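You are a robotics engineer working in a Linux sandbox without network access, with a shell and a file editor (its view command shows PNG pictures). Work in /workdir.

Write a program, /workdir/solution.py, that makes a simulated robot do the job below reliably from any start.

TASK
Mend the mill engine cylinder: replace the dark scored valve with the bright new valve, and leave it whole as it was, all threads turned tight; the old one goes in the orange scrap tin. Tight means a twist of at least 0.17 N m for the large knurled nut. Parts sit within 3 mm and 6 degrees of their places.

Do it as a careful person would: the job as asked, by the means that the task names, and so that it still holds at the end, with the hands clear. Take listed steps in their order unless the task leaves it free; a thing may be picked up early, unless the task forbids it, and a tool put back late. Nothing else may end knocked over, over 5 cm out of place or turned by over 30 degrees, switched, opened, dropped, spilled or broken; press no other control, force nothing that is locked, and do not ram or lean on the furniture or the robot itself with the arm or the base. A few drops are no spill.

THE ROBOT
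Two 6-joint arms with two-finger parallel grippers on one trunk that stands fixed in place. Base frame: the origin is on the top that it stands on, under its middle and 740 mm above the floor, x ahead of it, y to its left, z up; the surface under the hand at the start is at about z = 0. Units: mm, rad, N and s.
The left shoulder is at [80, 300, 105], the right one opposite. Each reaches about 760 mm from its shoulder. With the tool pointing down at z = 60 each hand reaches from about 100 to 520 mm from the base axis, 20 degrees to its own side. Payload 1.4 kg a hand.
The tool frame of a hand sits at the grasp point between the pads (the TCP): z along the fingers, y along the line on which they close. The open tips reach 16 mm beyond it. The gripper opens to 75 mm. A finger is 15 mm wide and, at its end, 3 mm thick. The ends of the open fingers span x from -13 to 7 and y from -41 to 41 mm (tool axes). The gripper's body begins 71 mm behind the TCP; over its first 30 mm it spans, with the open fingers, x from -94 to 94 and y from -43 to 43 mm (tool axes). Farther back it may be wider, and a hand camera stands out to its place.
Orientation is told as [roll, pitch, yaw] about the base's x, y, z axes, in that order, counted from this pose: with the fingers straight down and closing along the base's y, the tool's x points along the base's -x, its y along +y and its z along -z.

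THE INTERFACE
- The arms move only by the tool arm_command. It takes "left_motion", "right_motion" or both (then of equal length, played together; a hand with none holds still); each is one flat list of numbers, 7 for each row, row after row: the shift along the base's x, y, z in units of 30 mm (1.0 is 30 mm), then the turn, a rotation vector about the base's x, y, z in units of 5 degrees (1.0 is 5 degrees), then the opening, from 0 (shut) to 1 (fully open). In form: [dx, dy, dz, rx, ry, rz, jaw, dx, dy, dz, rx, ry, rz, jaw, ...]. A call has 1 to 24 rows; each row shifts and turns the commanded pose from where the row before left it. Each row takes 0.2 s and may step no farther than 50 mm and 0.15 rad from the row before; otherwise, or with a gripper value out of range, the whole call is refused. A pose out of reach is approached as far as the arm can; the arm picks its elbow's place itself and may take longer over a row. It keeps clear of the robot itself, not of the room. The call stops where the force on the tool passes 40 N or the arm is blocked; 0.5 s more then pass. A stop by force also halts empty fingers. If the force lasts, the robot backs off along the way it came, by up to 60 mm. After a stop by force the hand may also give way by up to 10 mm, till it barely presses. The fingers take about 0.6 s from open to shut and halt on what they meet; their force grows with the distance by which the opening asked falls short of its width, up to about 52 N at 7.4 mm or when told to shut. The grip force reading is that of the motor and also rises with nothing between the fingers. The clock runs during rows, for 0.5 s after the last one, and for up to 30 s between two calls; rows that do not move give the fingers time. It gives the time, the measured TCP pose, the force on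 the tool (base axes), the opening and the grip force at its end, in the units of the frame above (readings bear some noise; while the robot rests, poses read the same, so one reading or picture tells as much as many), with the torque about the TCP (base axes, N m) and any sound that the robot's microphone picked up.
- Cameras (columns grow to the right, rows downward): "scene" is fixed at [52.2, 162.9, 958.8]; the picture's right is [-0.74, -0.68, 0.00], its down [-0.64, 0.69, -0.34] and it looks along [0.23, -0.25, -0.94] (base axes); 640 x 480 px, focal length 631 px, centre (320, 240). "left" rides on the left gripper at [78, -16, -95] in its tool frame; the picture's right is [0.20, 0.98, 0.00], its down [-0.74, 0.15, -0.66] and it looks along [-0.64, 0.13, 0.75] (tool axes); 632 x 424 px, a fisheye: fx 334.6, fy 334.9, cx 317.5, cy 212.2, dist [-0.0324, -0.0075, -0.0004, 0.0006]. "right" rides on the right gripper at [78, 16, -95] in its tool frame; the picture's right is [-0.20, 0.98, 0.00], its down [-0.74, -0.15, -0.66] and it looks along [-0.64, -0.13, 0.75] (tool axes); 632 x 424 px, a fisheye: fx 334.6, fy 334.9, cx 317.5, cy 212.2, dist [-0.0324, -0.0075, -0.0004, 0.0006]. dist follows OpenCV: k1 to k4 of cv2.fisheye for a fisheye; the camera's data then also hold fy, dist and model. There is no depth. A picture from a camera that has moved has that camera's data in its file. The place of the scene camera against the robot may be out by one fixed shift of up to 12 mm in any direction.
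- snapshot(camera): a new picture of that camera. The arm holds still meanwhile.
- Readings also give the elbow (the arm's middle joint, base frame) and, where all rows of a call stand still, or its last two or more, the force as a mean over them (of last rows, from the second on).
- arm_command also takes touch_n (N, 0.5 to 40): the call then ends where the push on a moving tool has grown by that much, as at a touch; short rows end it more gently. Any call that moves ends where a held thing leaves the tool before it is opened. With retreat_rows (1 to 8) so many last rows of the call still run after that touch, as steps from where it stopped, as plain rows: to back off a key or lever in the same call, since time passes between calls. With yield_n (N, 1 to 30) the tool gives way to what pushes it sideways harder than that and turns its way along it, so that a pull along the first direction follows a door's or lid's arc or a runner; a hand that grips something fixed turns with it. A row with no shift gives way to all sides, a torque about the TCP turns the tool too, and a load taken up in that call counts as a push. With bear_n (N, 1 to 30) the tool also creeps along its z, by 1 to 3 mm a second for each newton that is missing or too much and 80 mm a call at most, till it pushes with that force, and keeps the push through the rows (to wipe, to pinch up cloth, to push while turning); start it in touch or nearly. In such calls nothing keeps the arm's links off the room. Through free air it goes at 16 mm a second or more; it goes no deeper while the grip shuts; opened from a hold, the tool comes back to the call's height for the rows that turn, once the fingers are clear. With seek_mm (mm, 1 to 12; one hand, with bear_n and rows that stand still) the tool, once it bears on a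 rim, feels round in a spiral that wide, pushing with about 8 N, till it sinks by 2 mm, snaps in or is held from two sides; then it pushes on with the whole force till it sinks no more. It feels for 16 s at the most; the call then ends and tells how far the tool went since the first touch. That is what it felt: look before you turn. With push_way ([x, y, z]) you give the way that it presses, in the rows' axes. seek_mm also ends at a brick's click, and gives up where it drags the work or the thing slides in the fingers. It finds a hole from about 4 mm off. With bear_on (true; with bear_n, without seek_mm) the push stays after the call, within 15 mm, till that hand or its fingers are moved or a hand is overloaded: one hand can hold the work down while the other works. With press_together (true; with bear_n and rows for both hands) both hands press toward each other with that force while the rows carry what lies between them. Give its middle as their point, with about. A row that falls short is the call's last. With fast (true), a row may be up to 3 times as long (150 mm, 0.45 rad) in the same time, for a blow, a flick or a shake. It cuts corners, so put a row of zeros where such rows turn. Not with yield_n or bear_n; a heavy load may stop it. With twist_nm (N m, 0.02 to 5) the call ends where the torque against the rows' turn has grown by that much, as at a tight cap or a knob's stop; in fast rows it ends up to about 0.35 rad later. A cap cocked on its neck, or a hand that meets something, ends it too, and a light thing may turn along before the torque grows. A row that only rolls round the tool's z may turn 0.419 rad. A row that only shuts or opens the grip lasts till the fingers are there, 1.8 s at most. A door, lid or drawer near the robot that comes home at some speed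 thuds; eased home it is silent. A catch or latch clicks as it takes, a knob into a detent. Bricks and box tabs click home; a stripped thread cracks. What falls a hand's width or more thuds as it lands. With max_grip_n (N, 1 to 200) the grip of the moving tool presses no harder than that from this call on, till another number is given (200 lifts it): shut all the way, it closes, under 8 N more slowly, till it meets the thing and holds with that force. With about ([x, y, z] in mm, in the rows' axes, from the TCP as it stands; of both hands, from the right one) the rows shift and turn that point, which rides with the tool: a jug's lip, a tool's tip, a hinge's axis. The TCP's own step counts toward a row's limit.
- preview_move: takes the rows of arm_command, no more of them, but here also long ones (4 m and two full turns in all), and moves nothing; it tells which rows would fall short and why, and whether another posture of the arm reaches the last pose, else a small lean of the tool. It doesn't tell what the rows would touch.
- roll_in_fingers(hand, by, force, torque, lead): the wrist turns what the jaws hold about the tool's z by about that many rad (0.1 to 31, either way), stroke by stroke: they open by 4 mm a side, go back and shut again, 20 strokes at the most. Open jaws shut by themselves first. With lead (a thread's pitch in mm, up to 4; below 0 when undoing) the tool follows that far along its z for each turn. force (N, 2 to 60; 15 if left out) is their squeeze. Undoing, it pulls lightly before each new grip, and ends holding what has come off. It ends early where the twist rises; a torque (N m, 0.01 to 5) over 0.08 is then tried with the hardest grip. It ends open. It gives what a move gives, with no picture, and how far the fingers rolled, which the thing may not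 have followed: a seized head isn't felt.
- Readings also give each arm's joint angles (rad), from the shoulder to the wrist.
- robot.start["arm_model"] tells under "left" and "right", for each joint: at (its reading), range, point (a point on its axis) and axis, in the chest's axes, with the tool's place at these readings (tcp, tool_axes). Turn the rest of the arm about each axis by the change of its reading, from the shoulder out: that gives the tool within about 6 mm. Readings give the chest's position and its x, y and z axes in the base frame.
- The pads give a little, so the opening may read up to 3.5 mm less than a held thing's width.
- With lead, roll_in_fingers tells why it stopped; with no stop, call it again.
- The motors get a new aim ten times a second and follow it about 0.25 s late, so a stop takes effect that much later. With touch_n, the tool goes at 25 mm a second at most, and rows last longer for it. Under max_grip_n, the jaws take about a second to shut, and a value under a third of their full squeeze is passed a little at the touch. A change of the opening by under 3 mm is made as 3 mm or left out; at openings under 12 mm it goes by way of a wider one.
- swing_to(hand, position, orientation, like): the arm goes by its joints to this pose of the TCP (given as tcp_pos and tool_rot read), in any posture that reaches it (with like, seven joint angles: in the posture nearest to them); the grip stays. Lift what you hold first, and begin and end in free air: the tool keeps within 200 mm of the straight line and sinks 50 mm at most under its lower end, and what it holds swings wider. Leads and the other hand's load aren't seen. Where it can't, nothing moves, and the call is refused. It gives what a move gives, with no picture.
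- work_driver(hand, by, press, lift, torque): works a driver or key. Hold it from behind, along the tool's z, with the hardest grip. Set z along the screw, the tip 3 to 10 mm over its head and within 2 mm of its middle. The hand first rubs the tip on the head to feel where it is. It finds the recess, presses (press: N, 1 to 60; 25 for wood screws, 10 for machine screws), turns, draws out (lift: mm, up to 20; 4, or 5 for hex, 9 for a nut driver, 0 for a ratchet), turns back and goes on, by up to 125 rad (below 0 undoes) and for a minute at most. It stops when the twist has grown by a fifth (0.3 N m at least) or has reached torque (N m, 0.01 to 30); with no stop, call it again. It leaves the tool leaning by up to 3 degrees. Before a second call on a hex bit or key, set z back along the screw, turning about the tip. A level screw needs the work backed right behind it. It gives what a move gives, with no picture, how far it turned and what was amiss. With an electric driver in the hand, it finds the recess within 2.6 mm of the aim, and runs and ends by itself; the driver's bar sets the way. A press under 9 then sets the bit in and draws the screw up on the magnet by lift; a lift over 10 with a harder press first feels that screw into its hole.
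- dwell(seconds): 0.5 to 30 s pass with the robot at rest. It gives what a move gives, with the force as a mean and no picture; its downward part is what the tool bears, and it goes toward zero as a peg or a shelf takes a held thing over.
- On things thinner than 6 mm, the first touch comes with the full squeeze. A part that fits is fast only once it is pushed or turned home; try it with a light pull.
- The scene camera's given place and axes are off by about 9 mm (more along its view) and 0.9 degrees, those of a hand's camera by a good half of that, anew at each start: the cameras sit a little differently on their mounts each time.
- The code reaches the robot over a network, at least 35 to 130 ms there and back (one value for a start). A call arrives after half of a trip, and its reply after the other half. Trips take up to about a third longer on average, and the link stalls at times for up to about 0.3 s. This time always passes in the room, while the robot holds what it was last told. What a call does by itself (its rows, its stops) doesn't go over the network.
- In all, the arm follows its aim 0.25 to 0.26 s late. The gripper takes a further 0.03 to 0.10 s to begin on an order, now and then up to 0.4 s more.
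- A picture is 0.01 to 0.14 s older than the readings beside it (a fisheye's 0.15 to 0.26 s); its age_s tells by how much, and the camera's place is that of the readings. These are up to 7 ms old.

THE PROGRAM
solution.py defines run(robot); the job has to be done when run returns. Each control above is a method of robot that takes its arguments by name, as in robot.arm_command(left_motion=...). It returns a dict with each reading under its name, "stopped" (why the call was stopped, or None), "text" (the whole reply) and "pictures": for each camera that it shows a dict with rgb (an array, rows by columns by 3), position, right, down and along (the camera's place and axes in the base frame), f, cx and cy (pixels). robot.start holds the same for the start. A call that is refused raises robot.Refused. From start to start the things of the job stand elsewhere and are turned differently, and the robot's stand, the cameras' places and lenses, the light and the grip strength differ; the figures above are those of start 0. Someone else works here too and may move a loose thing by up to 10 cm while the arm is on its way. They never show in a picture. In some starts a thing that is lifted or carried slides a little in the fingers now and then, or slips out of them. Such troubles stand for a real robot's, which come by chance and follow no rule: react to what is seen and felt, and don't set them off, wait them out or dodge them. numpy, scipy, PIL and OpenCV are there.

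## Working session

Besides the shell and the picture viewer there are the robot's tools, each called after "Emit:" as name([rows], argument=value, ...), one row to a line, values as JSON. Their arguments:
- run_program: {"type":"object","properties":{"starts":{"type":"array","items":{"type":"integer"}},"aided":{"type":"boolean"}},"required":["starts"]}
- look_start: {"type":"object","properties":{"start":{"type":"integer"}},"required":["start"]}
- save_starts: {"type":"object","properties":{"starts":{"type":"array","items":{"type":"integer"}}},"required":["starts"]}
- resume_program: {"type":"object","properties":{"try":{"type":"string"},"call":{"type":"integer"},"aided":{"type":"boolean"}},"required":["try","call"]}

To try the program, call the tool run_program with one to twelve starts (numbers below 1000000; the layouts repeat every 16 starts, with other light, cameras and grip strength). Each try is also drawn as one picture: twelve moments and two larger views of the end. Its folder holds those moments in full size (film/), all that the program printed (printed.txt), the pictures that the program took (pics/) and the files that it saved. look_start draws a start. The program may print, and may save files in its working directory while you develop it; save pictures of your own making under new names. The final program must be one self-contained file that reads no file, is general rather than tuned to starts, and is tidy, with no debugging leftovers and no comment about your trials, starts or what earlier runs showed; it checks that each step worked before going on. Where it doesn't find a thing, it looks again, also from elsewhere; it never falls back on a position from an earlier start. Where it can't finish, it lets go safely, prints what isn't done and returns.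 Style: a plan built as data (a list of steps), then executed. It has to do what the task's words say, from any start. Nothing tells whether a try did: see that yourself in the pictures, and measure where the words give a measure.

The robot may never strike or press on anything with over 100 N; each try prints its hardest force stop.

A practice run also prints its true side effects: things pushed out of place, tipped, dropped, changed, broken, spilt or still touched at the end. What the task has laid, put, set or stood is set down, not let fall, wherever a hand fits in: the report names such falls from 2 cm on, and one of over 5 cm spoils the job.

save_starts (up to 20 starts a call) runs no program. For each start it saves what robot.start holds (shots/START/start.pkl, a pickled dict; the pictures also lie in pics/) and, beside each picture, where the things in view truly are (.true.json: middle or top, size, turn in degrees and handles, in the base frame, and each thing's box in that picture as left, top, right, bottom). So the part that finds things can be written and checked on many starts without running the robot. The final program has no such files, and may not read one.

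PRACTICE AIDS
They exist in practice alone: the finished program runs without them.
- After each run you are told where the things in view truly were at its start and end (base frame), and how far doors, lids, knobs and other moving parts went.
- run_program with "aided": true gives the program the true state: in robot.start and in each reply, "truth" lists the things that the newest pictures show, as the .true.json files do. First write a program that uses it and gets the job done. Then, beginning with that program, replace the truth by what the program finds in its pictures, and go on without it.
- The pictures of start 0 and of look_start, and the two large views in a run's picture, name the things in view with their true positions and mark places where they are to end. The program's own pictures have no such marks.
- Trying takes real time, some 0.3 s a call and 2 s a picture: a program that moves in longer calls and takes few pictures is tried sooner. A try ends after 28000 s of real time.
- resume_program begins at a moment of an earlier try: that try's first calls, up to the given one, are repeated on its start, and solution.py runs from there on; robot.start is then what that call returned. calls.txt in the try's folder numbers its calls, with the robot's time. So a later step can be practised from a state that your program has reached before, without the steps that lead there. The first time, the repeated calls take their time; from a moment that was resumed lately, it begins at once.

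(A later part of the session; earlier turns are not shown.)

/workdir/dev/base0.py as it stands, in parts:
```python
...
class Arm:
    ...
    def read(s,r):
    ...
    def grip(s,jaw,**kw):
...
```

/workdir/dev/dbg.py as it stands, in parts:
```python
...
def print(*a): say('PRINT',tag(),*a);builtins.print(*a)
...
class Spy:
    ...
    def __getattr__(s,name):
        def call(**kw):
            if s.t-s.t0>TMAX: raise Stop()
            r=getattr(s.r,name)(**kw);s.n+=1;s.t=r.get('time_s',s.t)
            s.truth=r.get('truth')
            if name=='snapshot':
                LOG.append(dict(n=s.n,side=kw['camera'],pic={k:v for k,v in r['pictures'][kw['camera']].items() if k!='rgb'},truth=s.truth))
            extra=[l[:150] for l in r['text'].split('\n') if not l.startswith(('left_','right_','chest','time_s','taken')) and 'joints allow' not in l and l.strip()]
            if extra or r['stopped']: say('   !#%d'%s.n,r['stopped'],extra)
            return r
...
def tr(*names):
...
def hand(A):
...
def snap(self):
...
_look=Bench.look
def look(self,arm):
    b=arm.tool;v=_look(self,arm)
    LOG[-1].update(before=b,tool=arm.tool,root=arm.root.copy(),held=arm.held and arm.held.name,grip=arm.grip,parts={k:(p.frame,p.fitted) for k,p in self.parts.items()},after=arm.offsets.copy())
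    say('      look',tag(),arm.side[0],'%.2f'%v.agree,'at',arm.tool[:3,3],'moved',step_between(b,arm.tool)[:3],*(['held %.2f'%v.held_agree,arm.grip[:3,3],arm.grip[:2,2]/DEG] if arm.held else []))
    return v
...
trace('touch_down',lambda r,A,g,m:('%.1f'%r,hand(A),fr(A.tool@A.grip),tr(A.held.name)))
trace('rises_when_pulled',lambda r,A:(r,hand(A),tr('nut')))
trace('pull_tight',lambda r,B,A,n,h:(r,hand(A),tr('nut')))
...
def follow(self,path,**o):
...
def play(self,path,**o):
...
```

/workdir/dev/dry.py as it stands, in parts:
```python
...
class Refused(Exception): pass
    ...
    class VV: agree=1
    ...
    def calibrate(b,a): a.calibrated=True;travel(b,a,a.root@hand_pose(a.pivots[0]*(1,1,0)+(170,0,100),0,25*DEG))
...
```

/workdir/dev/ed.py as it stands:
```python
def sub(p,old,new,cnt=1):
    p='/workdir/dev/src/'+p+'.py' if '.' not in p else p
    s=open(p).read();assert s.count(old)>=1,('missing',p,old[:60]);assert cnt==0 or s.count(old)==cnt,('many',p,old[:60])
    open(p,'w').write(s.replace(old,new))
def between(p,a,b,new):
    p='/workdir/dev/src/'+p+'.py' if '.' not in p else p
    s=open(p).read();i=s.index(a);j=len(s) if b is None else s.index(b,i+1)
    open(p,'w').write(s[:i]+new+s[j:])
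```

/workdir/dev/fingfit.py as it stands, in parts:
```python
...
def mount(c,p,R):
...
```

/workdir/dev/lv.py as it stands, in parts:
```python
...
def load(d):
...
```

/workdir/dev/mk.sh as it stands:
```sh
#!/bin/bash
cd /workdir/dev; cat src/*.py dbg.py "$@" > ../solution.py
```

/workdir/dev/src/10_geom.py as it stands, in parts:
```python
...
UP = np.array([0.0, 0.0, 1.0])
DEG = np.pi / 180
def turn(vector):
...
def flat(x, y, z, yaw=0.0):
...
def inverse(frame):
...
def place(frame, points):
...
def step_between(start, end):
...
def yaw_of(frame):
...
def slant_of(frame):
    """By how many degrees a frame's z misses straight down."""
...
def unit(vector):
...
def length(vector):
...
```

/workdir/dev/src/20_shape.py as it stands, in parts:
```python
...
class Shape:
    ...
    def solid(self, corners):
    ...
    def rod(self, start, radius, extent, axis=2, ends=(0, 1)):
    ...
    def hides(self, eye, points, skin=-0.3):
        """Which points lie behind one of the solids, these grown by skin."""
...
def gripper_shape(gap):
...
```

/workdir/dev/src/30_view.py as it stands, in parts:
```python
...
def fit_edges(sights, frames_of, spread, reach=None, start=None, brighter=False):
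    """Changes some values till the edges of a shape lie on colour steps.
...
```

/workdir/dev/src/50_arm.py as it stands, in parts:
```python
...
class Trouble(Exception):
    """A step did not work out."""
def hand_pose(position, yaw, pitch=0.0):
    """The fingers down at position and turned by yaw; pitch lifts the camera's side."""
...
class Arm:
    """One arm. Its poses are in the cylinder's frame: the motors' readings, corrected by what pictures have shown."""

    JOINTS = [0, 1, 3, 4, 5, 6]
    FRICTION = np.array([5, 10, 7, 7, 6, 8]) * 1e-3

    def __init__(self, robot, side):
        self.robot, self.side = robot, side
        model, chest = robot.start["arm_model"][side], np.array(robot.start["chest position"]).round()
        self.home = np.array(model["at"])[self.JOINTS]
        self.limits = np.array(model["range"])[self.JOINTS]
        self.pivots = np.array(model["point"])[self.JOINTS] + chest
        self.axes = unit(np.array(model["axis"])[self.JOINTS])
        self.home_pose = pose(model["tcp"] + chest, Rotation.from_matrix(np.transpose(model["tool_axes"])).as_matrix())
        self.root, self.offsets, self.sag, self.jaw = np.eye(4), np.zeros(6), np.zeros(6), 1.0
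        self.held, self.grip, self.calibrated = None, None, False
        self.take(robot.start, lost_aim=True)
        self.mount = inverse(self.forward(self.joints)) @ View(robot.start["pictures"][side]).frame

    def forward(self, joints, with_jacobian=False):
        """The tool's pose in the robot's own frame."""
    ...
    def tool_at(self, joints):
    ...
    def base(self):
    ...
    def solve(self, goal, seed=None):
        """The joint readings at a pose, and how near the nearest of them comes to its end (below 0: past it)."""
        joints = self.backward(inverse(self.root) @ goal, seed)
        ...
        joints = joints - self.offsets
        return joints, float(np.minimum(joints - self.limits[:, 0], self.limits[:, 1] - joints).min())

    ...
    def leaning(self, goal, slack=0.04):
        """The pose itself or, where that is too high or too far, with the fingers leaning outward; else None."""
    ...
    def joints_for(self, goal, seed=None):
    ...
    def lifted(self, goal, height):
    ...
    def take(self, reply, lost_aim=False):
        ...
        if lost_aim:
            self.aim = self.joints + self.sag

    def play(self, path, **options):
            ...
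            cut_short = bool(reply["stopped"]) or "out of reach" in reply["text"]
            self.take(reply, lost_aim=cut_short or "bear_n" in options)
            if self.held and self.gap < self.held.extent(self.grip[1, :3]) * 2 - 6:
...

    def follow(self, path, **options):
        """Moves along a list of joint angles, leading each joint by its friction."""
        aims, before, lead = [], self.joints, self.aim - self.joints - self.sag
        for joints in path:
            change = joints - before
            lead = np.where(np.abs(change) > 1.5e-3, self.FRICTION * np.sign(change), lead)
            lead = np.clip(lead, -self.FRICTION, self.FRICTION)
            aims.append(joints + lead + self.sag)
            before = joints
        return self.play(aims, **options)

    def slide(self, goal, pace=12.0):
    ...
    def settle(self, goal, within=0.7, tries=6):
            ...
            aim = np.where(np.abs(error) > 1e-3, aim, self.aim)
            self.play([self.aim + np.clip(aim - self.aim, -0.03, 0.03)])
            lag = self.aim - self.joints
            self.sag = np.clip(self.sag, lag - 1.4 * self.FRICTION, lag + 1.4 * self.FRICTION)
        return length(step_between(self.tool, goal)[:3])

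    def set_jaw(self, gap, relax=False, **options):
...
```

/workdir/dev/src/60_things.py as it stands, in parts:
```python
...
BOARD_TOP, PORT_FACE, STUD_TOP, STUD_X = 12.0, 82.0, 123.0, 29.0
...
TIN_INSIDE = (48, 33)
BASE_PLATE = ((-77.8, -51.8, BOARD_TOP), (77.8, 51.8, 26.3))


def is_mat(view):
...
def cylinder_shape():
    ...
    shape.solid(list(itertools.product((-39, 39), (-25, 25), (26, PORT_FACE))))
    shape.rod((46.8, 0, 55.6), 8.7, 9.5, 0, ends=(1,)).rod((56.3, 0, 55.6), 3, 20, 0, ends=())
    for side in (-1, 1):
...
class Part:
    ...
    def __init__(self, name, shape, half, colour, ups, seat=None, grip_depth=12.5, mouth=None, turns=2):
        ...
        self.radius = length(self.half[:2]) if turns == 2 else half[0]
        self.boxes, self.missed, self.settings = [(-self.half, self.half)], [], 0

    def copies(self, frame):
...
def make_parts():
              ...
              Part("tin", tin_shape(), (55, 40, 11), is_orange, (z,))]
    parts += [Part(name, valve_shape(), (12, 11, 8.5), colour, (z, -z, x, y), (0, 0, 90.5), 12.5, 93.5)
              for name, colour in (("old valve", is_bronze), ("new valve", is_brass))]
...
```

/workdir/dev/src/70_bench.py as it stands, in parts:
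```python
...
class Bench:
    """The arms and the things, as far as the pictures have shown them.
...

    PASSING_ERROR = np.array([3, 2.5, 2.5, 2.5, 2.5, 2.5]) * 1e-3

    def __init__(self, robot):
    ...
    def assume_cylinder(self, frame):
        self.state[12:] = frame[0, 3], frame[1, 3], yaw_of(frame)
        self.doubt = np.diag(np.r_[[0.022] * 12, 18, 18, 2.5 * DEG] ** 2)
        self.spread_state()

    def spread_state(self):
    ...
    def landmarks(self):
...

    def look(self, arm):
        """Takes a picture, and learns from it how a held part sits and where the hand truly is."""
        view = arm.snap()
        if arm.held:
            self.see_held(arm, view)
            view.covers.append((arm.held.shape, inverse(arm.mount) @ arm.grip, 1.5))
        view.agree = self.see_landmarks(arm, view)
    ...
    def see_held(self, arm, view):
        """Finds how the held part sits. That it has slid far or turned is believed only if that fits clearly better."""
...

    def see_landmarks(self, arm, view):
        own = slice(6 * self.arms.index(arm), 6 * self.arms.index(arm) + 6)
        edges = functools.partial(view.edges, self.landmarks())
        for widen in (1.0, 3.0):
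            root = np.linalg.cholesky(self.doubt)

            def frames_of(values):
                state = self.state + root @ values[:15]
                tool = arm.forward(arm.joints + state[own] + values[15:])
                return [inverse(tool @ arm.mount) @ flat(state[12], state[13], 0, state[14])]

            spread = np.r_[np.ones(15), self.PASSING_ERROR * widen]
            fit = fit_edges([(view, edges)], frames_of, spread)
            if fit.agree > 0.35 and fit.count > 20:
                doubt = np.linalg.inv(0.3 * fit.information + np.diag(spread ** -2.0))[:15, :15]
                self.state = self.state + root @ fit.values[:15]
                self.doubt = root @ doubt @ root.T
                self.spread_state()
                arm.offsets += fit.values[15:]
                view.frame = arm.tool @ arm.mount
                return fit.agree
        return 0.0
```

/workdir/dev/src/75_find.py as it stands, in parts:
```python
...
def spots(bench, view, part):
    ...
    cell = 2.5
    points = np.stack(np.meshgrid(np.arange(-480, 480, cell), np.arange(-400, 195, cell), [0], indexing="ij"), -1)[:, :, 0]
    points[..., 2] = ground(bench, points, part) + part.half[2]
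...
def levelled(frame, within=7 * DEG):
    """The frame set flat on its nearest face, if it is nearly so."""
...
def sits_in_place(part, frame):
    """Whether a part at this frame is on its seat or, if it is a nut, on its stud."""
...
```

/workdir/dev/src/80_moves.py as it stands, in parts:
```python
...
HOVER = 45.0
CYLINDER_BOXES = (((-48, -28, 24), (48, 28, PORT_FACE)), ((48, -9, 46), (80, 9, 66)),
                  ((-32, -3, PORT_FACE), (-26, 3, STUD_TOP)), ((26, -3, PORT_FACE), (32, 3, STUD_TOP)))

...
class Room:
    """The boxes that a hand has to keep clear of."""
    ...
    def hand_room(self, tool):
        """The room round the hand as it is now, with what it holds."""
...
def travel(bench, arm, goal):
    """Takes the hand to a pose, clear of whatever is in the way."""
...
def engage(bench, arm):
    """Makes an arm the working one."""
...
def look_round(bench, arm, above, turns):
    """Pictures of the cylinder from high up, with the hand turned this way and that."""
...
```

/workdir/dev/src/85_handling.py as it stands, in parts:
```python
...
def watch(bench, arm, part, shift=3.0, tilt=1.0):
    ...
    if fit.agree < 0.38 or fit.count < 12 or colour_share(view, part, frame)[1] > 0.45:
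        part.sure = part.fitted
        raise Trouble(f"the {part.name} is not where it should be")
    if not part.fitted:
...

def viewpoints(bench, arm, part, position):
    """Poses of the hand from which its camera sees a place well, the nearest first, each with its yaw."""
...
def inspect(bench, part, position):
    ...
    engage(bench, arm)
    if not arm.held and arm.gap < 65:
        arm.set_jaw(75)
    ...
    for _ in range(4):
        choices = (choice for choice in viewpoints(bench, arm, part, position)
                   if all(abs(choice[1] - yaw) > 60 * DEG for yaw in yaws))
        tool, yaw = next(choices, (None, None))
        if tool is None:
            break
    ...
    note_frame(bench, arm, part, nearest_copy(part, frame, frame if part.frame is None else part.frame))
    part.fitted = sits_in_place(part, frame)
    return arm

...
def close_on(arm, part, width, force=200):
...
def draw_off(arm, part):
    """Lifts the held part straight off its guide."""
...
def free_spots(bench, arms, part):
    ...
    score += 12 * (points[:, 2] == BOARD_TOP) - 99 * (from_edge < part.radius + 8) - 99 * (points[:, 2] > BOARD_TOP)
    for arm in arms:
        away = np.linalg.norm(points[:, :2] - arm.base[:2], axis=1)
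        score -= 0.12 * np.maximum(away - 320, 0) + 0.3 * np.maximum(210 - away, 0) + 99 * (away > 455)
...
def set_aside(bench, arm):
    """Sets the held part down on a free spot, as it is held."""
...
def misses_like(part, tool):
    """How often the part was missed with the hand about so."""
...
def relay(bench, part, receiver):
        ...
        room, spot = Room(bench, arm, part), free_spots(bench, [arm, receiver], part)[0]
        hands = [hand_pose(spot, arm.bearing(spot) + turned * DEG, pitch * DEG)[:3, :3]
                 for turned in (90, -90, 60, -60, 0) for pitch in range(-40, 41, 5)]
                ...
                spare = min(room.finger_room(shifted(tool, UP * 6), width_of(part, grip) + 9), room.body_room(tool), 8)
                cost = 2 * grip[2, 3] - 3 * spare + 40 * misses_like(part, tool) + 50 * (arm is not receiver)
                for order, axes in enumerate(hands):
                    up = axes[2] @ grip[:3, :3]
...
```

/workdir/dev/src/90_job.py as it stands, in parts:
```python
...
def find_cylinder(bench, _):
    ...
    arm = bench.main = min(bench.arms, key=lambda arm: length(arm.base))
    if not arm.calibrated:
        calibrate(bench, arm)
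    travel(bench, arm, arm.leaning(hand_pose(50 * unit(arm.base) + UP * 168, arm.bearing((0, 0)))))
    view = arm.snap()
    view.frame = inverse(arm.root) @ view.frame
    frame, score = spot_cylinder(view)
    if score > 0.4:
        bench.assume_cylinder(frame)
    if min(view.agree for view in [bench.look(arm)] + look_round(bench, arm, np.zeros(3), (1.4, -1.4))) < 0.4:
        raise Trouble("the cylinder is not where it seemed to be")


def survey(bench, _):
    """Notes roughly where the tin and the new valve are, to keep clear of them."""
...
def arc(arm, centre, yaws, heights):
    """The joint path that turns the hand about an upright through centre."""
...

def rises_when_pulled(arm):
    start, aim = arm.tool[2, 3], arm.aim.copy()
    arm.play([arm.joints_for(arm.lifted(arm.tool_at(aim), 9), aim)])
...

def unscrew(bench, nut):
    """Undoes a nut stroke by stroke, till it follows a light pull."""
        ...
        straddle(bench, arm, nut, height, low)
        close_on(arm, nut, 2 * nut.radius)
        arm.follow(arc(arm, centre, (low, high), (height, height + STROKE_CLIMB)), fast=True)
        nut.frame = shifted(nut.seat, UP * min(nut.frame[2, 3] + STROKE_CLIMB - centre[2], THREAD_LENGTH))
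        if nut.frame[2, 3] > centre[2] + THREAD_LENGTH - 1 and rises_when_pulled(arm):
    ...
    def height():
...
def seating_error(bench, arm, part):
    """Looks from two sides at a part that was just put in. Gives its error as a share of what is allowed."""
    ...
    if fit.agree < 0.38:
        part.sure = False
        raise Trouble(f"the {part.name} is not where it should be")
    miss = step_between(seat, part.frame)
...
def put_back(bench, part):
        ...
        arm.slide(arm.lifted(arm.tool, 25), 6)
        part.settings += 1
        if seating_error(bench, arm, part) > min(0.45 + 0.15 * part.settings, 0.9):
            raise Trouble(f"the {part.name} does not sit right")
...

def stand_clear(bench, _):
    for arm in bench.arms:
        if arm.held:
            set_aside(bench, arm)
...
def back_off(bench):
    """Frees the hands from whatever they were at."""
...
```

View /tmp/a.png

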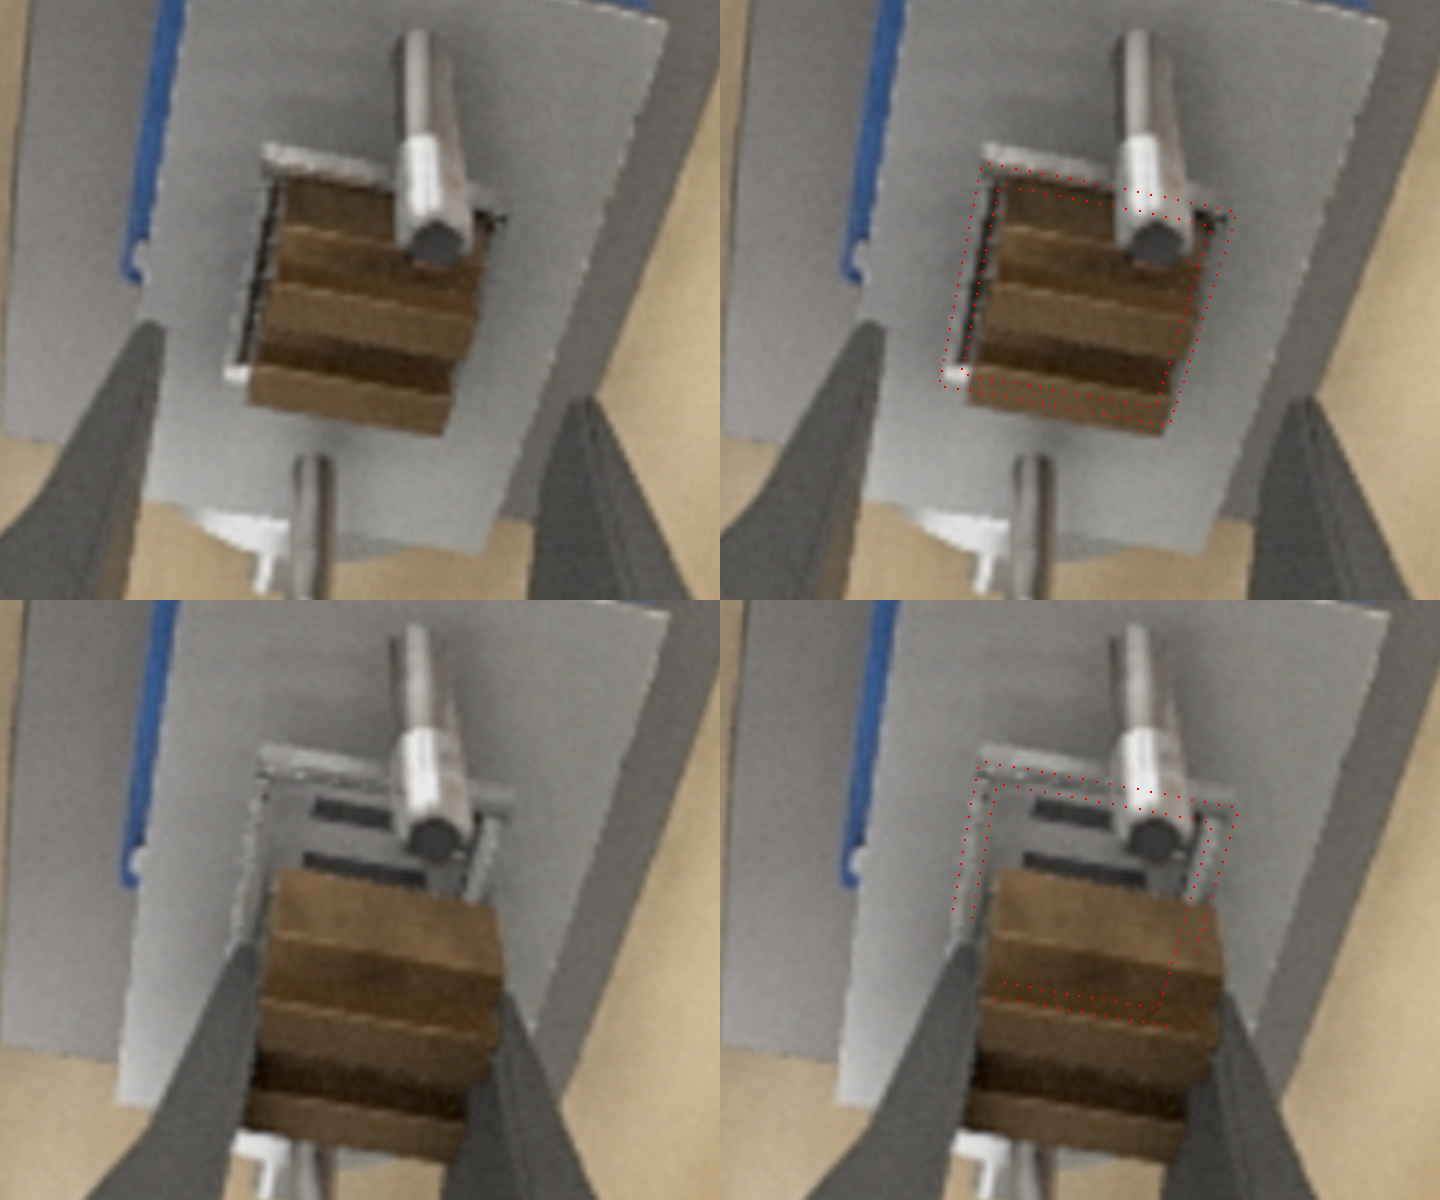

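```bash
cd /workdir/dev; cp -r src old/src_013 2>/dev/null; python - <<'E'
from ed import *
# arm: elbow, sag
sub('50_arm',"    FRICTION = np.array([5, 10, 7, 7, 6, 8]) * 1e-3\n","    FRICTION = np.array([4.5, 10, 8.5, 7, 5.5, 7.5]) * 1e-3\n    STRAIGHTEST_ELBOW = 0.62\n")
sub('50_arm',"        return joints, float(np.minimum(joints - self.limits[:, 0], self.limits[:, 1] - joints).min())",
"        return joints, min(*(joints - self.limits[:, 0]), *(self.limits[:, 1] - joints),\n                           joints[2] - self.STRAIGHTEST_ELBOW)")
sub('50_arm',"            self.aim = self.joints + self.sag\n","            self.aim = self.joints.copy()\n")
sub('50_arm','lost_aim=cut_short or "bear_n" in options)','lost_aim=cut_short)')
sub('50_arm','''        """Moves along a list of joint angles, leading each joint by its friction."""
        aims, before, lead = [], self.joints, self.aim - self.joints - self.sag
        for joints in path:
            change = joints - before
            lead''','''        """Moves along a list of joint angles, leading each joint by its friction and the sag that it has shown."""
        aims, start, lead = [], self.joints, self.aim - self.joints - self.sag
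        for before, joints in itertools.pairwise([start, *path]):
            change = joints - before
            lead''')
sub('50_arm','''            before = joints
        return self.play(aims, **options)
''','''        if not self.play(aims, **options):
            return False
        moved = np.abs(self.joints - start) > 0.025
        self.sag = np.clip(self.sag + 0.2 * moved * np.clip(path[-1] - self.joints, -0.015, 0.015), -0.02, 0.02)
        return True
''')
sub('50_arm','''            self.play([self.aim + np.clip(aim - self.aim, -0.03, 0.03)])
            lag = self.aim - self.joints
            self.sag = np.clip(self.sag, lag - 1.4 * self.FRICTION, lag + 1.4 * self.FRICTION)
        return length(step_between(self.tool, goal)[:3])
''','''            self.play([np.clip(self.aim + np.clip(aim - self.aim, -0.03, 0.03), self.joints - 0.06, self.joints + 0.06)])
''')
sub('50_arm',"        self.held, self.grip, self.calibrated = None, None, False\n","        self.held, self.grip, self.calibrated, self.oriented = None, None, False, False\n")
# things
sub('60_things',"BASE_PLATE = ((-77.8, -51.8, BOARD_TOP), (77.8, 51.8, 26.3))\n","BASE_PLATE = ((-77.8, -51.8, BOARD_TOP), (77.8, 51.8, 26.3))\nSEAT_RIM = ((-15, -14, PORT_FACE), (15, 14, 86.6))\n")
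sub('60_things',"    shape.rod((46.8, 0, 55.6), 8.7,","    shape.solid(list(itertools.product(*zip(*SEAT_RIM))))\n    shape.rod((46.8, 0, 55.6), 8.7,")
sub('60_things',"(0, 0, 90.5), 12.5, 93.5)","(0, 0, 90.5), 14.5, 95.0)")
sub('60_things',"        self.boxes, self.missed, self.settings = [(-self.half, self.half)], [], 0\n","        self.boxes, self.missed = [(-self.half, self.half)], []\n")
# bench
sub('70_bench',"    PASSING_ERROR = np.array([3, 2.5, 2.5, 2.5, 2.5, 2.5]) * 1e-3\n","    STEADY_ERROR = np.array([25, 20, 20, 40, 30, 40]) * 1e-3\n    PASSING_ERROR = np.array([3, 2.5, 2.5, 2.5, 2.5, 2.5]) * 1e-3\n")
sub('70_bench','''        self.state[12:] = frame[0, 3], frame[1, 3], yaw_of(frame)
        self.doubt = np.diag(np.r_[[0.022] * 12, 18, 18, 2.5 * DEG] ** 2)
''','''        self.state = np.r_[np.zeros(12), frame[:2, 3], yaw_of(frame)]
        self.doubt = np.diag(np.r_[self.STEADY_ERROR, self.STEADY_ERROR, 18, 18, 2.5 * DEG] ** 2)
        for arm in self.arms:
            arm.oriented = False
''')
sub('70_bench','''    def look(self, arm):
        """Takes a picture, and learns from it how a held part sits and where the hand truly is."""
        view = arm.snap()
        if arm.held:
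            self.see_held(arm, view)
''','''    def look(self, arm, trust_grip=False):
        """Takes a picture, and learns from it how a held part sits and where the hand truly is."""
        view = arm.snap()
        if arm.held:
            if not trust_grip:
                self.see_held(arm, view)
''')
between('70_bench',"    def see_landmarks(self, arm, view):",None,'''    def see_landmarks(self, arm, view):
        """Corrects the hand's pose by the cylinder and the board. An arm's first picture gets a wide search."""
        own = slice(6 * self.arms.index(arm), 6 * self.arms.index(arm) + 6)
        sights, root = [(view, functools.partial(view.edges, self.landmarks()))], np.linalg.cholesky(self.doubt)

        def frames_of(values):
            state = self.state + root @ values[:15]
            tool = arm.forward(arm.joints + state[own] + values[15:])
            return [inverse(tool @ arm.mount) @ flat(state[12], state[13], 0, state[14])]

        tries, good, least = (6, 0.45, 0.35) if arm.oriented else (80, 0.57, 0.52)
        chance, best = np.random.default_rng(0), None
        for k in range(tries):
            spread = np.r_[np.ones(15), self.PASSING_ERROR * (3 if k else 1)]
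            start = spread * chance.normal(size=21) * (k > 1)
            fit = fit_edges(sights, frames_of, spread, start=best.values + 0.6 * start if k % 2 else start)
            if best is None or fit.agree > best.agree + 0.04:
                best, best_spread = fit, spread
            if best.agree > good:
                break
        if best.agree < least or best.count < 20:
            return 0.0
        doubt = np.linalg.inv(0.3 * best.information + np.diag(best_spread ** -2.0))[:15, :15]
        self.state, self.doubt = self.state + root @ best.values[:15], root @ doubt @ root.T
        self.spread_state()
        arm.offsets += best.values[15:]
        arm.oriented, view.frame = True, arm.tool @ arm.mount
        return best.agree
''')
sub('75_find',"np.arange(-480, 480, cell)","np.arange(-390, 390, cell)")
sub('80_moves',"((48, -9, 46), (80, 9, 66)),\n","((48, -9, 46), (80, 9, 66)), SEAT_RIM,\n")
sub('80_moves','''        calibrate(bench, arm)
        if arm is not bench.main:
            look_round(bench, arm, 70 * unit(arm.base), (0, -0.7, 0.7))
''','''        calibrate(bench, arm)
    if not arm.oriented:
        look_round(bench, arm, 70 * unit(arm.base), (0, -0.7, 0.7))
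    if not arm.oriented:
        raise Trouble(f"the {arm.side} camera does not show the cylinder")
''')
# handling
sub('85_handling','''        part.sure = part.fitted
        raise Trouble(f"the fingers did not''','''        part.sure = False
        raise Trouble(f"the fingers did not''')
# job
between('90_job',"    if not arm.calibrated:\n        calibrate(bench, arm)\n    travel(bench, arm, arm.leaning(hand_pose(50","def survey",'''    if not arm.calibrated:
        calibrate(bench, arm)
    views = look_round(bench, arm, 50 * unit(arm.base), (0,)) + look_round(bench, arm, np.zeros(3), (1.4, -1.4))
    if np.median([view.agree for view in views]) < 0.5:
        raise Trouble("the cylinder is not where it seemed to be")


''')
between('90_job',"def rises_when_pulled","def unscrew",'''def rises_when_pulled(arm, gripped_at):
    """Pulls lightly on a nut. Tells whether it comes up over the height at which it was gripped."""
    aim = arm.aim.copy()
    arm.play([arm.joints_for(arm.lifted(arm.tool_at(aim), 9), aim)])
    if arm.tool[2, 3] - gripped_at > 2.1:
        return True
    arm.play([aim])
    return False


''')
sub('90_job','''        close_on(arm, nut, 2 * nut.radius)
        arm.follow(arc(arm, centre, (low, high)''','''        close_on(arm, nut, 2 * nut.radius)
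        gripped_at = arm.tool[2, 3]
        arm.follow(arc(arm, centre, (low, high)''')
sub('90_job',"rises_when_pulled(arm):\n            arm.held","rises_when_pulled(arm, gripped_at):\n            arm.held")
sub('90_job','''        bench.look(arm)
        if height() < (part.mouth + entry) / 2:
            break
    else:
''','''        bench.look(arm, trust_grip=True)
        if height() < (part.mouth + entry) / 2:
            break
    else:
        draw_off(arm, part)
        set_aside(bench, arm)
''')
sub('90_job','''        part.settings += 1
        if seating_error(bench, arm, part) > min(0.45 + 0.15 * part.settings, 0.9):''','''        if seating_error(bench, arm, part) > 0.85:''')
sub('90_job','''def stand_clear(bench, _):
    for arm''','''def stand_clear(bench, _):
    back_off(bench)
    for arm''')
sub('dbg.py',"def look(self,arm):\n    b=arm.tool;v=_look(self,arm)","def look(self,arm,**k):\n    b=arm.tool;v=_look(self,arm,**k)")
sub('dbg.py',"'held %.2f'%v.held_agree","'held %.2f'%getattr(v,'held_agree',-1)")
sub('dbg.py',"lambda r,A:(r,hand(A),tr('nut'))","lambda r,A,z:(r,'%.1f'%(A.tool[2,3]-z),hand(A),tr('nut'))")
sub('dbg.py',"'chest','time_s','taken'))","'chest','time_s','taken','head pan','stops so far'))")
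E
cat dry.py
```

```text
exec(open("/workdir/dev/dv.py").read())
import traceback
LAY=[int(a) for a in sys.argv[1:]] or range(16)
class Refused(Exception): pass
def go(s,vpose=None,tpose=None,verbose=False):
    global watch,inspect,touch_down,rises_when_pulled,pull_tight,calibrate,put_down,grasp
    st=pickle.load(open(f'/workdir/shots/{s}/start.pkl','rb'))
    class R: start=st
    R.Refused=Refused
    allt=[t for f in glob.glob(f'/workdir/shots/{s}/pics/*.true.json') for t in json.load(open(f))['things'] if 'centre' in t]
    g=lambda n:next((t for t in allt if t['name']==n),None)
    c=g('blue valve chest')['centre'];W=flat(c[0],c[1],0,-np.pi/2);Wi=inverse(W)
    B=Bench(R);B.assume_cylinder(W);B.main=B.arms[0];T=[0];notes=[]
    t=g('bright new valve');V=Wi@flat(*t['centre'],t['yaw']*DEG)
    if s==5: V=V@pose(axes=turn((np.pi/2,0,0)))
    if s==7: V=V@pose(axes=turn((np.pi,0,0)))
    if s==9:
        up=unit(np.array([.39,-.35,.85]));V=pose(V[:3,3],turn((0,0,133*DEG))@turn(unit(np.cross(up,UP))*np.arccos(up[2])))
    t=g('orange scrap tin');truth={'new valve':V if vpose is None else vpose,'tin':Wi@flat(*t['centre'],t['yaw']*DEG) if tpose is None else tpose}
    for k,f in truth.items(): B.parts[k].frame=pose(f[:3,3])
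    def play(self,path,**o):
        for j in path:
            over=np.maximum(self.limits[:,0]-j,j-self.limits[:,1]).max()
            if over>0.02: notes.append('limit%.2f'%over)
            T[0]+=0.2
        T[0]+=0.7;self.aim=self.joints=np.clip(path[-1],*self.limits.T);self.gap=self.jaw*75
        if self.jaw==0: self.gap=self.w
        if o.get('twist_nm'): return B.cur.frame[2,3]>119
        return True
    Arm.play=play;Arm.FRICTION=np.zeros(6)
    class VV: agree=1
    Bench.look=lambda s,a:VV
    def close(arm,part,width,force=200): arm.w=width;B.cur=part;arm.set_jaw(0)
    globals()['close_on']=close
    def watch(b,a,p,*k): p.sure=True;return p.seat if p.fitted else p.frame
    def inspect(b,p,pos):
        arm=b.main
        if length(arm.base[:2]-pos[:2])>490+p.radius: arm=min(b.arms,key=lambda arm:length(arm.base[:2]-pos[:2]))
        engage(b,arm);Y=[]
        for _ in range(2):
            tool,yaw=next((c for c in viewpoints(b,arm,p,pos) if all(abs(c[1]-y)>60*DEG for y in Y)),(None,None))
            if tool is None: notes.append('1view');break
            Y.append(yaw);travel(b,arm,tool)
        if p.name in truth: p.frame=truth.pop(p.name)
        p.sure=True;return arm
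    def touch_down(a,g,m): a.slide(g);T[0]+=2;return 0
    rises_when_pulled=lambda a:True
    pull_tight=lambda *a:True
    def se(b,a,p): travel(b,a,a.leaning(hand_pose(UP*150,a.heading(a.tool)+np.pi/2)));return 0
    globals()['seating_error']=se
    def calibrate(b,a): a.calibrated=True;travel(b,a,a.root@hand_pose(a.pivots[0]*(1,1,0)+(170,0,100),0,25*DEG))
    def pd(b,a,sp,ax,h=None):
        p=a.held;_pd(b,a,sp,ax,h);notes.append('%s>%s%s%s'%(p.name[:3],a.side[0],sp()[:2].round().astype(int).tolist(),'' if ax[2,2]<-.999 else '/%.0f'%(np.arccos(-ax[2,2])/DEG)))
    def gr(b,a,p,g):
        z=(p.frame@inverse(g))[2,2]
        if z>-.999 or g[2,3]>p.grip_depth: notes.append('grasp %s/%.0f+%.0f'%(p.name[:3],np.arccos(-z)/DEG,g[2,3]-p.grip_depth))
        _gr(b,a,p,g)
    put_down=pd;grasp=gr;t0=time.time()
    try:
        engage(B,B.main)
        for step,n,_ in PLAN[2:]: step(B,B.parts.get(n))
        ok='OK'
    except Trouble as e: ok='FAIL %s %s: %s'%(step.__name__,n,e);verbose and traceback.print_exc()
    print(s,ok,'%.0fs cpu %.0f'%(T[0],time.time()-t0),*notes,flush=True)
_pd=put_down;_gr=grasp
if __name__=='__main__':
    for s in LAY: go(s,verbose=len(LAY)==1)
```

```bash
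cd /workdir/dev; python - <<'E'
from ed import *
sub('70_bench',"start=best.values + 0.6 * start if k % 2 else start)","start=best.values + 0.6 * start if k % 3 == 2 else start)")
between('85_handling',"def viewpoints","    if not arm.held and arm.gap < 65:",'''def viewpoints(bench, arm, part, position, yaws=()):
    """Poses of the hand from which its camera sees a place well, the best first. Their yaws differ from these."""
    room, solid, fingers = Room(bench, arm), bench.landmarks(), gripper_shape(75)
    bearing, heights = arm.bearing(position), np.array([42, 62, 90, 120]) + max(20.0, 0.6 * part.radius)
    back = unit((arm.base - position) * (1, 1, 0)) * max(0.0, length(arm.base[:2] - position[:2]) - 490)
    asides = [np.zeros(3)] + [turn((0, 0, bearing + k * np.pi / 2))[:, 0] * 45 for k in range(4)]
    for aside, height, turned in itertools.product(asides, heights, (-45, 45, -20, 20, -70, 70, -95, 95)):
        yaw = bearing + turned * DEG
        if all(abs(yaw - other) > 60 * DEG for other in yaws):
            tool = arm.leaning(hand_pose(position + back + aside + UP * height, yaw))
            if tool is not None and room.hand_room(tool) > 15:
                camera = tool @ arm.mount
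                seen = place(inverse(camera), position)
                if (np.all(np.abs(seen[:2]) < seen[2] * np.array([0.8, 0.5]))
                        and not solid.hides(camera[:3, 3], position[None] + UP * 5, 1).any()
                        and not fingers.hides(arm.mount[:3, 3], place(inverse(tool), position[None]), 4).any()):
                    yield tool, yaw


def onlooker(bench, part, position):
    """The arm that can see a place from two sides, the main one if that can; else the nearer one."""
    for arm in sorted(bench.arms, key=lambda arm: arm is not bench.main):
        if length(arm.base[:2] - position[:2]) < 470 + part.radius:
            first = next(viewpoints(bench, arm, part, position), None)
            if first and next(viewpoints(bench, arm, part, position, first[1:]), None):
                return arm
    return min(bench.arms, key=lambda arm: length(arm.base[:2] - position[:2]))


def inspect(bench, part, position):
    """Looks for a part near a place from two sides. Gives the arm that found it there, or None."""
    arm = onlooker(bench, part, position)
    engage(bench, arm)
''')
sub('85_handling','''        choices = (choice for choice in viewpoints(bench, arm, part, position)
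                   if all(abs(choice[1] - yaw) > 60 * DEG for yaw in yaws))
        tool, yaw = next(choices, (None, None))
''','''        tool, yaw = next(viewpoints(bench, arm, part, position, yaws), (None, None))
''')
sub('85_handling',"    part.fitted = sits_in_place(part, frame)\n","    part.fitted = sits_in_place(part, levelled(frame))\n")
sub('90_job','''        set_aside(bench, arm)
        raise Trouble(f"the {part.name} does not go in")''','''        set_aside(bench, arm)
        part.sure = False
        raise Trouble(f"the {part.name} does not go in")''')
sub('dry.py',"Bench.look=lambda s,a:VV","Bench.look=lambda s,a,**k:(setattr(a,'oriented',True),VV)[1]")
sub('dry.py',"rises_when_pulled=lambda a:True","rises_when_pulled=lambda *a:True")
sub('dry.py',"""        arm=b.main
        if length(arm.base[:2]-pos[:2])>490+p.radius: arm=min(b.arms,key=lambda arm:length(arm.base[:2]-pos[:2]))
""","""        arm=onlooker(b,p,pos);notes.append('see %s %s'%(p.name[:3],arm.side[0]))
""")
sub('dry.py',"next((c for c in viewpoints(b,arm,p,pos) if all(abs(c[1]-y)>60*DEG for y in Y)),(None,None))","next(viewpoints(b,arm,p,pos,Y),(None,None))")
E
export OMP_NUM_THREADS=1 OPENBLAS_NUM_THREADS=1; (python dry.py 0 1 2 3 4 5 6 7 > /tmp/d0 2>&1 &  python dry.py 8 9 10 11 12 13 14 15 > /tmp/d1 2>&1; wait); cat /tmp/d0 /tmp/d1
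```

```text
0 OK 645s cpu 12 rea>l[-120, 0] fro>l[-120, 60] pla>l[-210, 20] che>l[-60, 120] see tin r old>l[200, 75]/26 see new r grasp new/25+0 new>l[-150, 110]/25 see new l see tin r see old r
1 OK 588s cpu 7 rea>l[-20, 100] fro>l[-120, 30] pla>l[-110, 120] che>l[-210, 30] see tin l old>l[200, 75]/5 see new l see tin l see old l
2 OK 602s cpu 7 rea>l[-120, 0] fro>l[-120, 60] pla>l[-210, 0] che>l[-190, 120] see tin l old>l[200, 75]/20 see new l see tin l see old r
3 OK 608s cpu 7 rea>l[-120, 0] fro>l[-120, 60] pla>l[-210, 0] che>l[-190, 120] see tin l old>l[200, 75]/20 see new l grasp new/5+0 see tin l see old r
4 OK 603s cpu 7 rea>l[-120, 0] fro>l[-120, 60] pla>l[-210, 0] che>l[-190, 120] see tin l old>l[164, 71]/17 see new l see tin l see old r
5 OK 636s cpu 11 rea>l[-120, 0] fro>l[-120, 60] pla>l[-210, 0] che>l[-190, 120] see tin l old>l[200, 75]/20 see new l grasp new/25+2 new>l[-80, 100]/40 see new l see tin l see old r
6 OK 602s cpu 7 rea>l[-120, 0] fro>l[-120, 60] pla>l[-210, 0] che>l[-190, 120] see tin l old>l[200, 75]/20 see new l see tin l see old r
7 OK 669s cpu 14 rea>l[-120, 0] fro>l[-120, 60] pla>l[-210, 0] che>l[-190, 120] see tin l old>l[200, 75]/20 see new l grasp new/40+0 new>l[-80, 100]/30 see new l grasp new/35+0 new>l[-80, 100]/30 see new l see tin l see old r
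8 OK 602s cpu 7 rea>l[-120, 0] fro>l[-120, 60] pla>l[-210, 0] che>l[-190, 120] see tin l old>l[200, 75]/20 see new l see tin l see old r
9 OK 590s cpu 7 rea>l[-120, 0] fro>l[-120, 60] pla>l[-210, 0] che>l[-190, 120] see tin l old>l[153, 67]/9 see new l grasp new/32+0 see tin l see old l
10 OK 588s cpu 8 rea>l[-120, 0] fro>l[-120, 60] pla>l[-210, 0] che>l[-190, 120] see tin l old>l[200, 75]/10 see new l grasp new/10+0 see tin l see old l
11 OK 633s cpu 9 rea>l[-60, 100] fro>l[-120, 20] pla>l[-150, 120] che>l[20, 120] see tin l old>l[200, 75]/17 see new l grasp new/5+0 new>l[-230, 80]/5 see new l see tin l see old r
12 OK 602s cpu 7 rea>l[-120, 0] fro>l[-120, 60] pla>l[-210, 0] che>l[-190, 120] see tin l old>l[200, 75]/20 see new l see tin l see old r
13 OK 603s cpu 7 rea>l[-120, 0] fro>l[-120, 60] pla>l[-210, 0] che>l[-190, 120] see tin l old>l[200, 75]/20 see new l grasp new/10+0 see tin l see old r
14 OK 588s cpu 9 rea>l[-120, 0] fro>l[-120, 60] pla>l[-210, 0] che>l[-190, 120] see tin l old>l[151, 66] see new l see tin l see old l
15 OK 590s cpu 8 rea>l[0, 100] fro>l[-60, 100] pla>l[-160, 30] che>l[-210, 120] see tin l old>l[200, 75] see new l see tin l see old l
```

```bash
cd /workdir/dev; python - <<'E'
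from ed import *
sub('85_handling',"< 470 + part.radius:","< 490 + part.radius:")
sub('85_handling',"""                cost = 2 * grip[2, 3] - 3 * spare + 40 * misses_like(part, tool) + 50 * (arm is not receiver)
""","""                cost = 2 * grip[2, 3] - 3 * spare + 40 * misses_like(part, tool) + effort
""")
sub('85_handling',"""        hands = [hand_pose(spot""","""        effort = 25 * (arm is not receiver) + 25 * (not arm.calibrated)
        effort += max(0.0, length(arm.base[:2] - part.frame[:2, 3]) - 480)
        hands = [hand_pose(spot""")
E
export OMP_NUM_THREADS=1 OPENBLAS_NUM_THREADS=1; (python dry.py 0 2 5 7 > /tmp/d0 2>&1 &  python dry.py 9 11 15 > /tmp/d1 2>&1; wait); cat /tmp/d0 /tmp/d1 | cut -c1-20,75-; ./mk.sh
```

```text
0 OK 672s cpu 14 rea 120] see tin l old>l[200, 75]/26 see new r grasp new/5+0 new>r[20, -100]/5 see new l new>l[-150, 110] see new l see tin l see old r
2 OK 602s cpu 7 rea>120] see tin l old>l[200, 75]/20 see new l see tin l see old r
5 OK 636s cpu 11 rea 120] see tin l old>l[200, 75]/20 see new l grasp new/25+2 new>l[-80, 100]/40 see new l see tin l see old r
7 OK 669s cpu 14 rea 120] see tin l old>l[200, 75]/20 see new l grasp new/40+0 new>l[-80, 100]/30 see new l grasp new/35+0 new>l[-80, 100]/30 see new l see tin l see old r
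9 OK 590s cpu 7 rea>120] see tin l old>l[153, 67]/9 see new l grasp new/32+0 see tin l see old l
11 OK 633s cpu 10 re0, 120] see tin l old>l[200, 75]/17 see new l grasp new/5+0 new>l[-230, 80]/5 see new l see tin l see old r
15 OK 590s cpu 8 rea 120] see tin l old>l[200, 75] see new l see tin l see old l
```

```bash
cd /workdir/dev; python - <<'E'
from ed import *
sub('85_handling',"< 490 + part.radius:","< 505 + part.radius:")
sub('85_handling',"""    for arm in arms:
        away =""","""    score -= 0.3 * np.maximum(190 - np.linalg.norm(points[:, :2] - arms[0].root[:2, 3], axis=1), 0)
    for arm in arms:
        away =""")
E
export OMP_NUM_THREADS=1 OPENBLAS_NUM_THREADS=1; (python dry.py 0 2 > /tmp/d0 2>&1 &  python dry.py 11 15 > /tmp/d1 2>&1; wait); cat /tmp/d0 /tmp/d1 ; ./mk.sh
```

```text
0 OK 635s cpu 12 rea>l[-120, 0] fro>l[-120, 60] pla>l[-210, 20] che>l[-60, 120] see tin l old>l[200, 75]/26 see new r new>r[130, -40] see new l see tin l see old r
2 OK 602s cpu 7 rea>l[-120, 0] fro>l[-120, 60] pla>l[-210, 0] che>l[-190, 120] see tin l old>l[200, 75]/20 see new l see tin l see old r
11 OK 618s cpu 10 rea>l[-60, 100] fro>l[-120, 20] pla>l[-150, 120] che>l[20, 120] see tin l old>l[200, 75]/17 see new l grasp new/5+0 new>l[-230, 80]/5 see new l see tin l see old l
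15 OK 590s cpu 8 rea>l[0, 100] fro>l[-60, 100] pla>l[-160, 30] che>l[-210, 120] see tin l old>l[200, 75] see new l see tin l see old l
```

```bash
cd /workdir/dev; python - <<'E'
exec(open("/workdir/dev/dv.py").read())
st=pickle.load(open('/workdir/shots/2/start.pkl','rb'))
class R: start=st
B=Bench(R);B.assume_cylinder(flat(290,75,0,-np.pi/2));B.main=A=B.arms[0];p=B.parts['old valve'];pos=np.array([200,75,24.5])
print(length(A.base[:2]-pos[:2]),[(t[:3,3].round(),round(slant_of(t)),round((y-A.bearing(pos))/DEG)) for t,y in itertools.islice(viewpoints(B,A,p,pos),12)])
E
```

```text
523.1156659860227 [(array([173.,  56.,  86.]), 17, -45), (array([173.,  56.,  86.]), 17, 45), (array([173.,  56.,  86.]), 17, -20), (array([173.,  56.,  86.]), 17, 20), (array([173.,  56.,  86.]), 9, -70), (array([173.,  56.,  86.]), 9, 70), (array([173.,  56.,  86.]), 9, -95), (array([173.,  56.,  86.]), 9, 95), (array([173.,  56., 106.]), 17, -45), (array([173.,  56., 106.]), 17, 45), (array([173.,  56., 106.]), 17, -20), (array([173.,  56., 106.]), 17, 20)]
```

```bash
cd /workdir/dev; sed -i 's/< 505 + part.radius:/< 515 + part.radius:/' src/85_handling.py; export OMP_NUM_THREADS=1 OPENBLAS_NUM_THREADS=1; (python dry.py 0 > /tmp/d0 2>&1 &  python dry.py 2 > /tmp/d1 2>&1; wait); cat /tmp/d0 /tmp/d1 ; ./mk.sh
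```

```text
0 OK 635s cpu 12 rea>l[-120, 0] fro>l[-120, 60] pla>l[-210, 20] che>l[-60, 120] see tin l old>l[200, 75]/26 see new r new>r[130, -40] see new l see tin l see old r
2 OK 587s cpu 7 rea>l[-120, 0] fro>l[-120, 60] pla>l[-210, 0] che>l[-190, 120] see tin l old>l[200, 75]/20 see new l see tin l see old l
```

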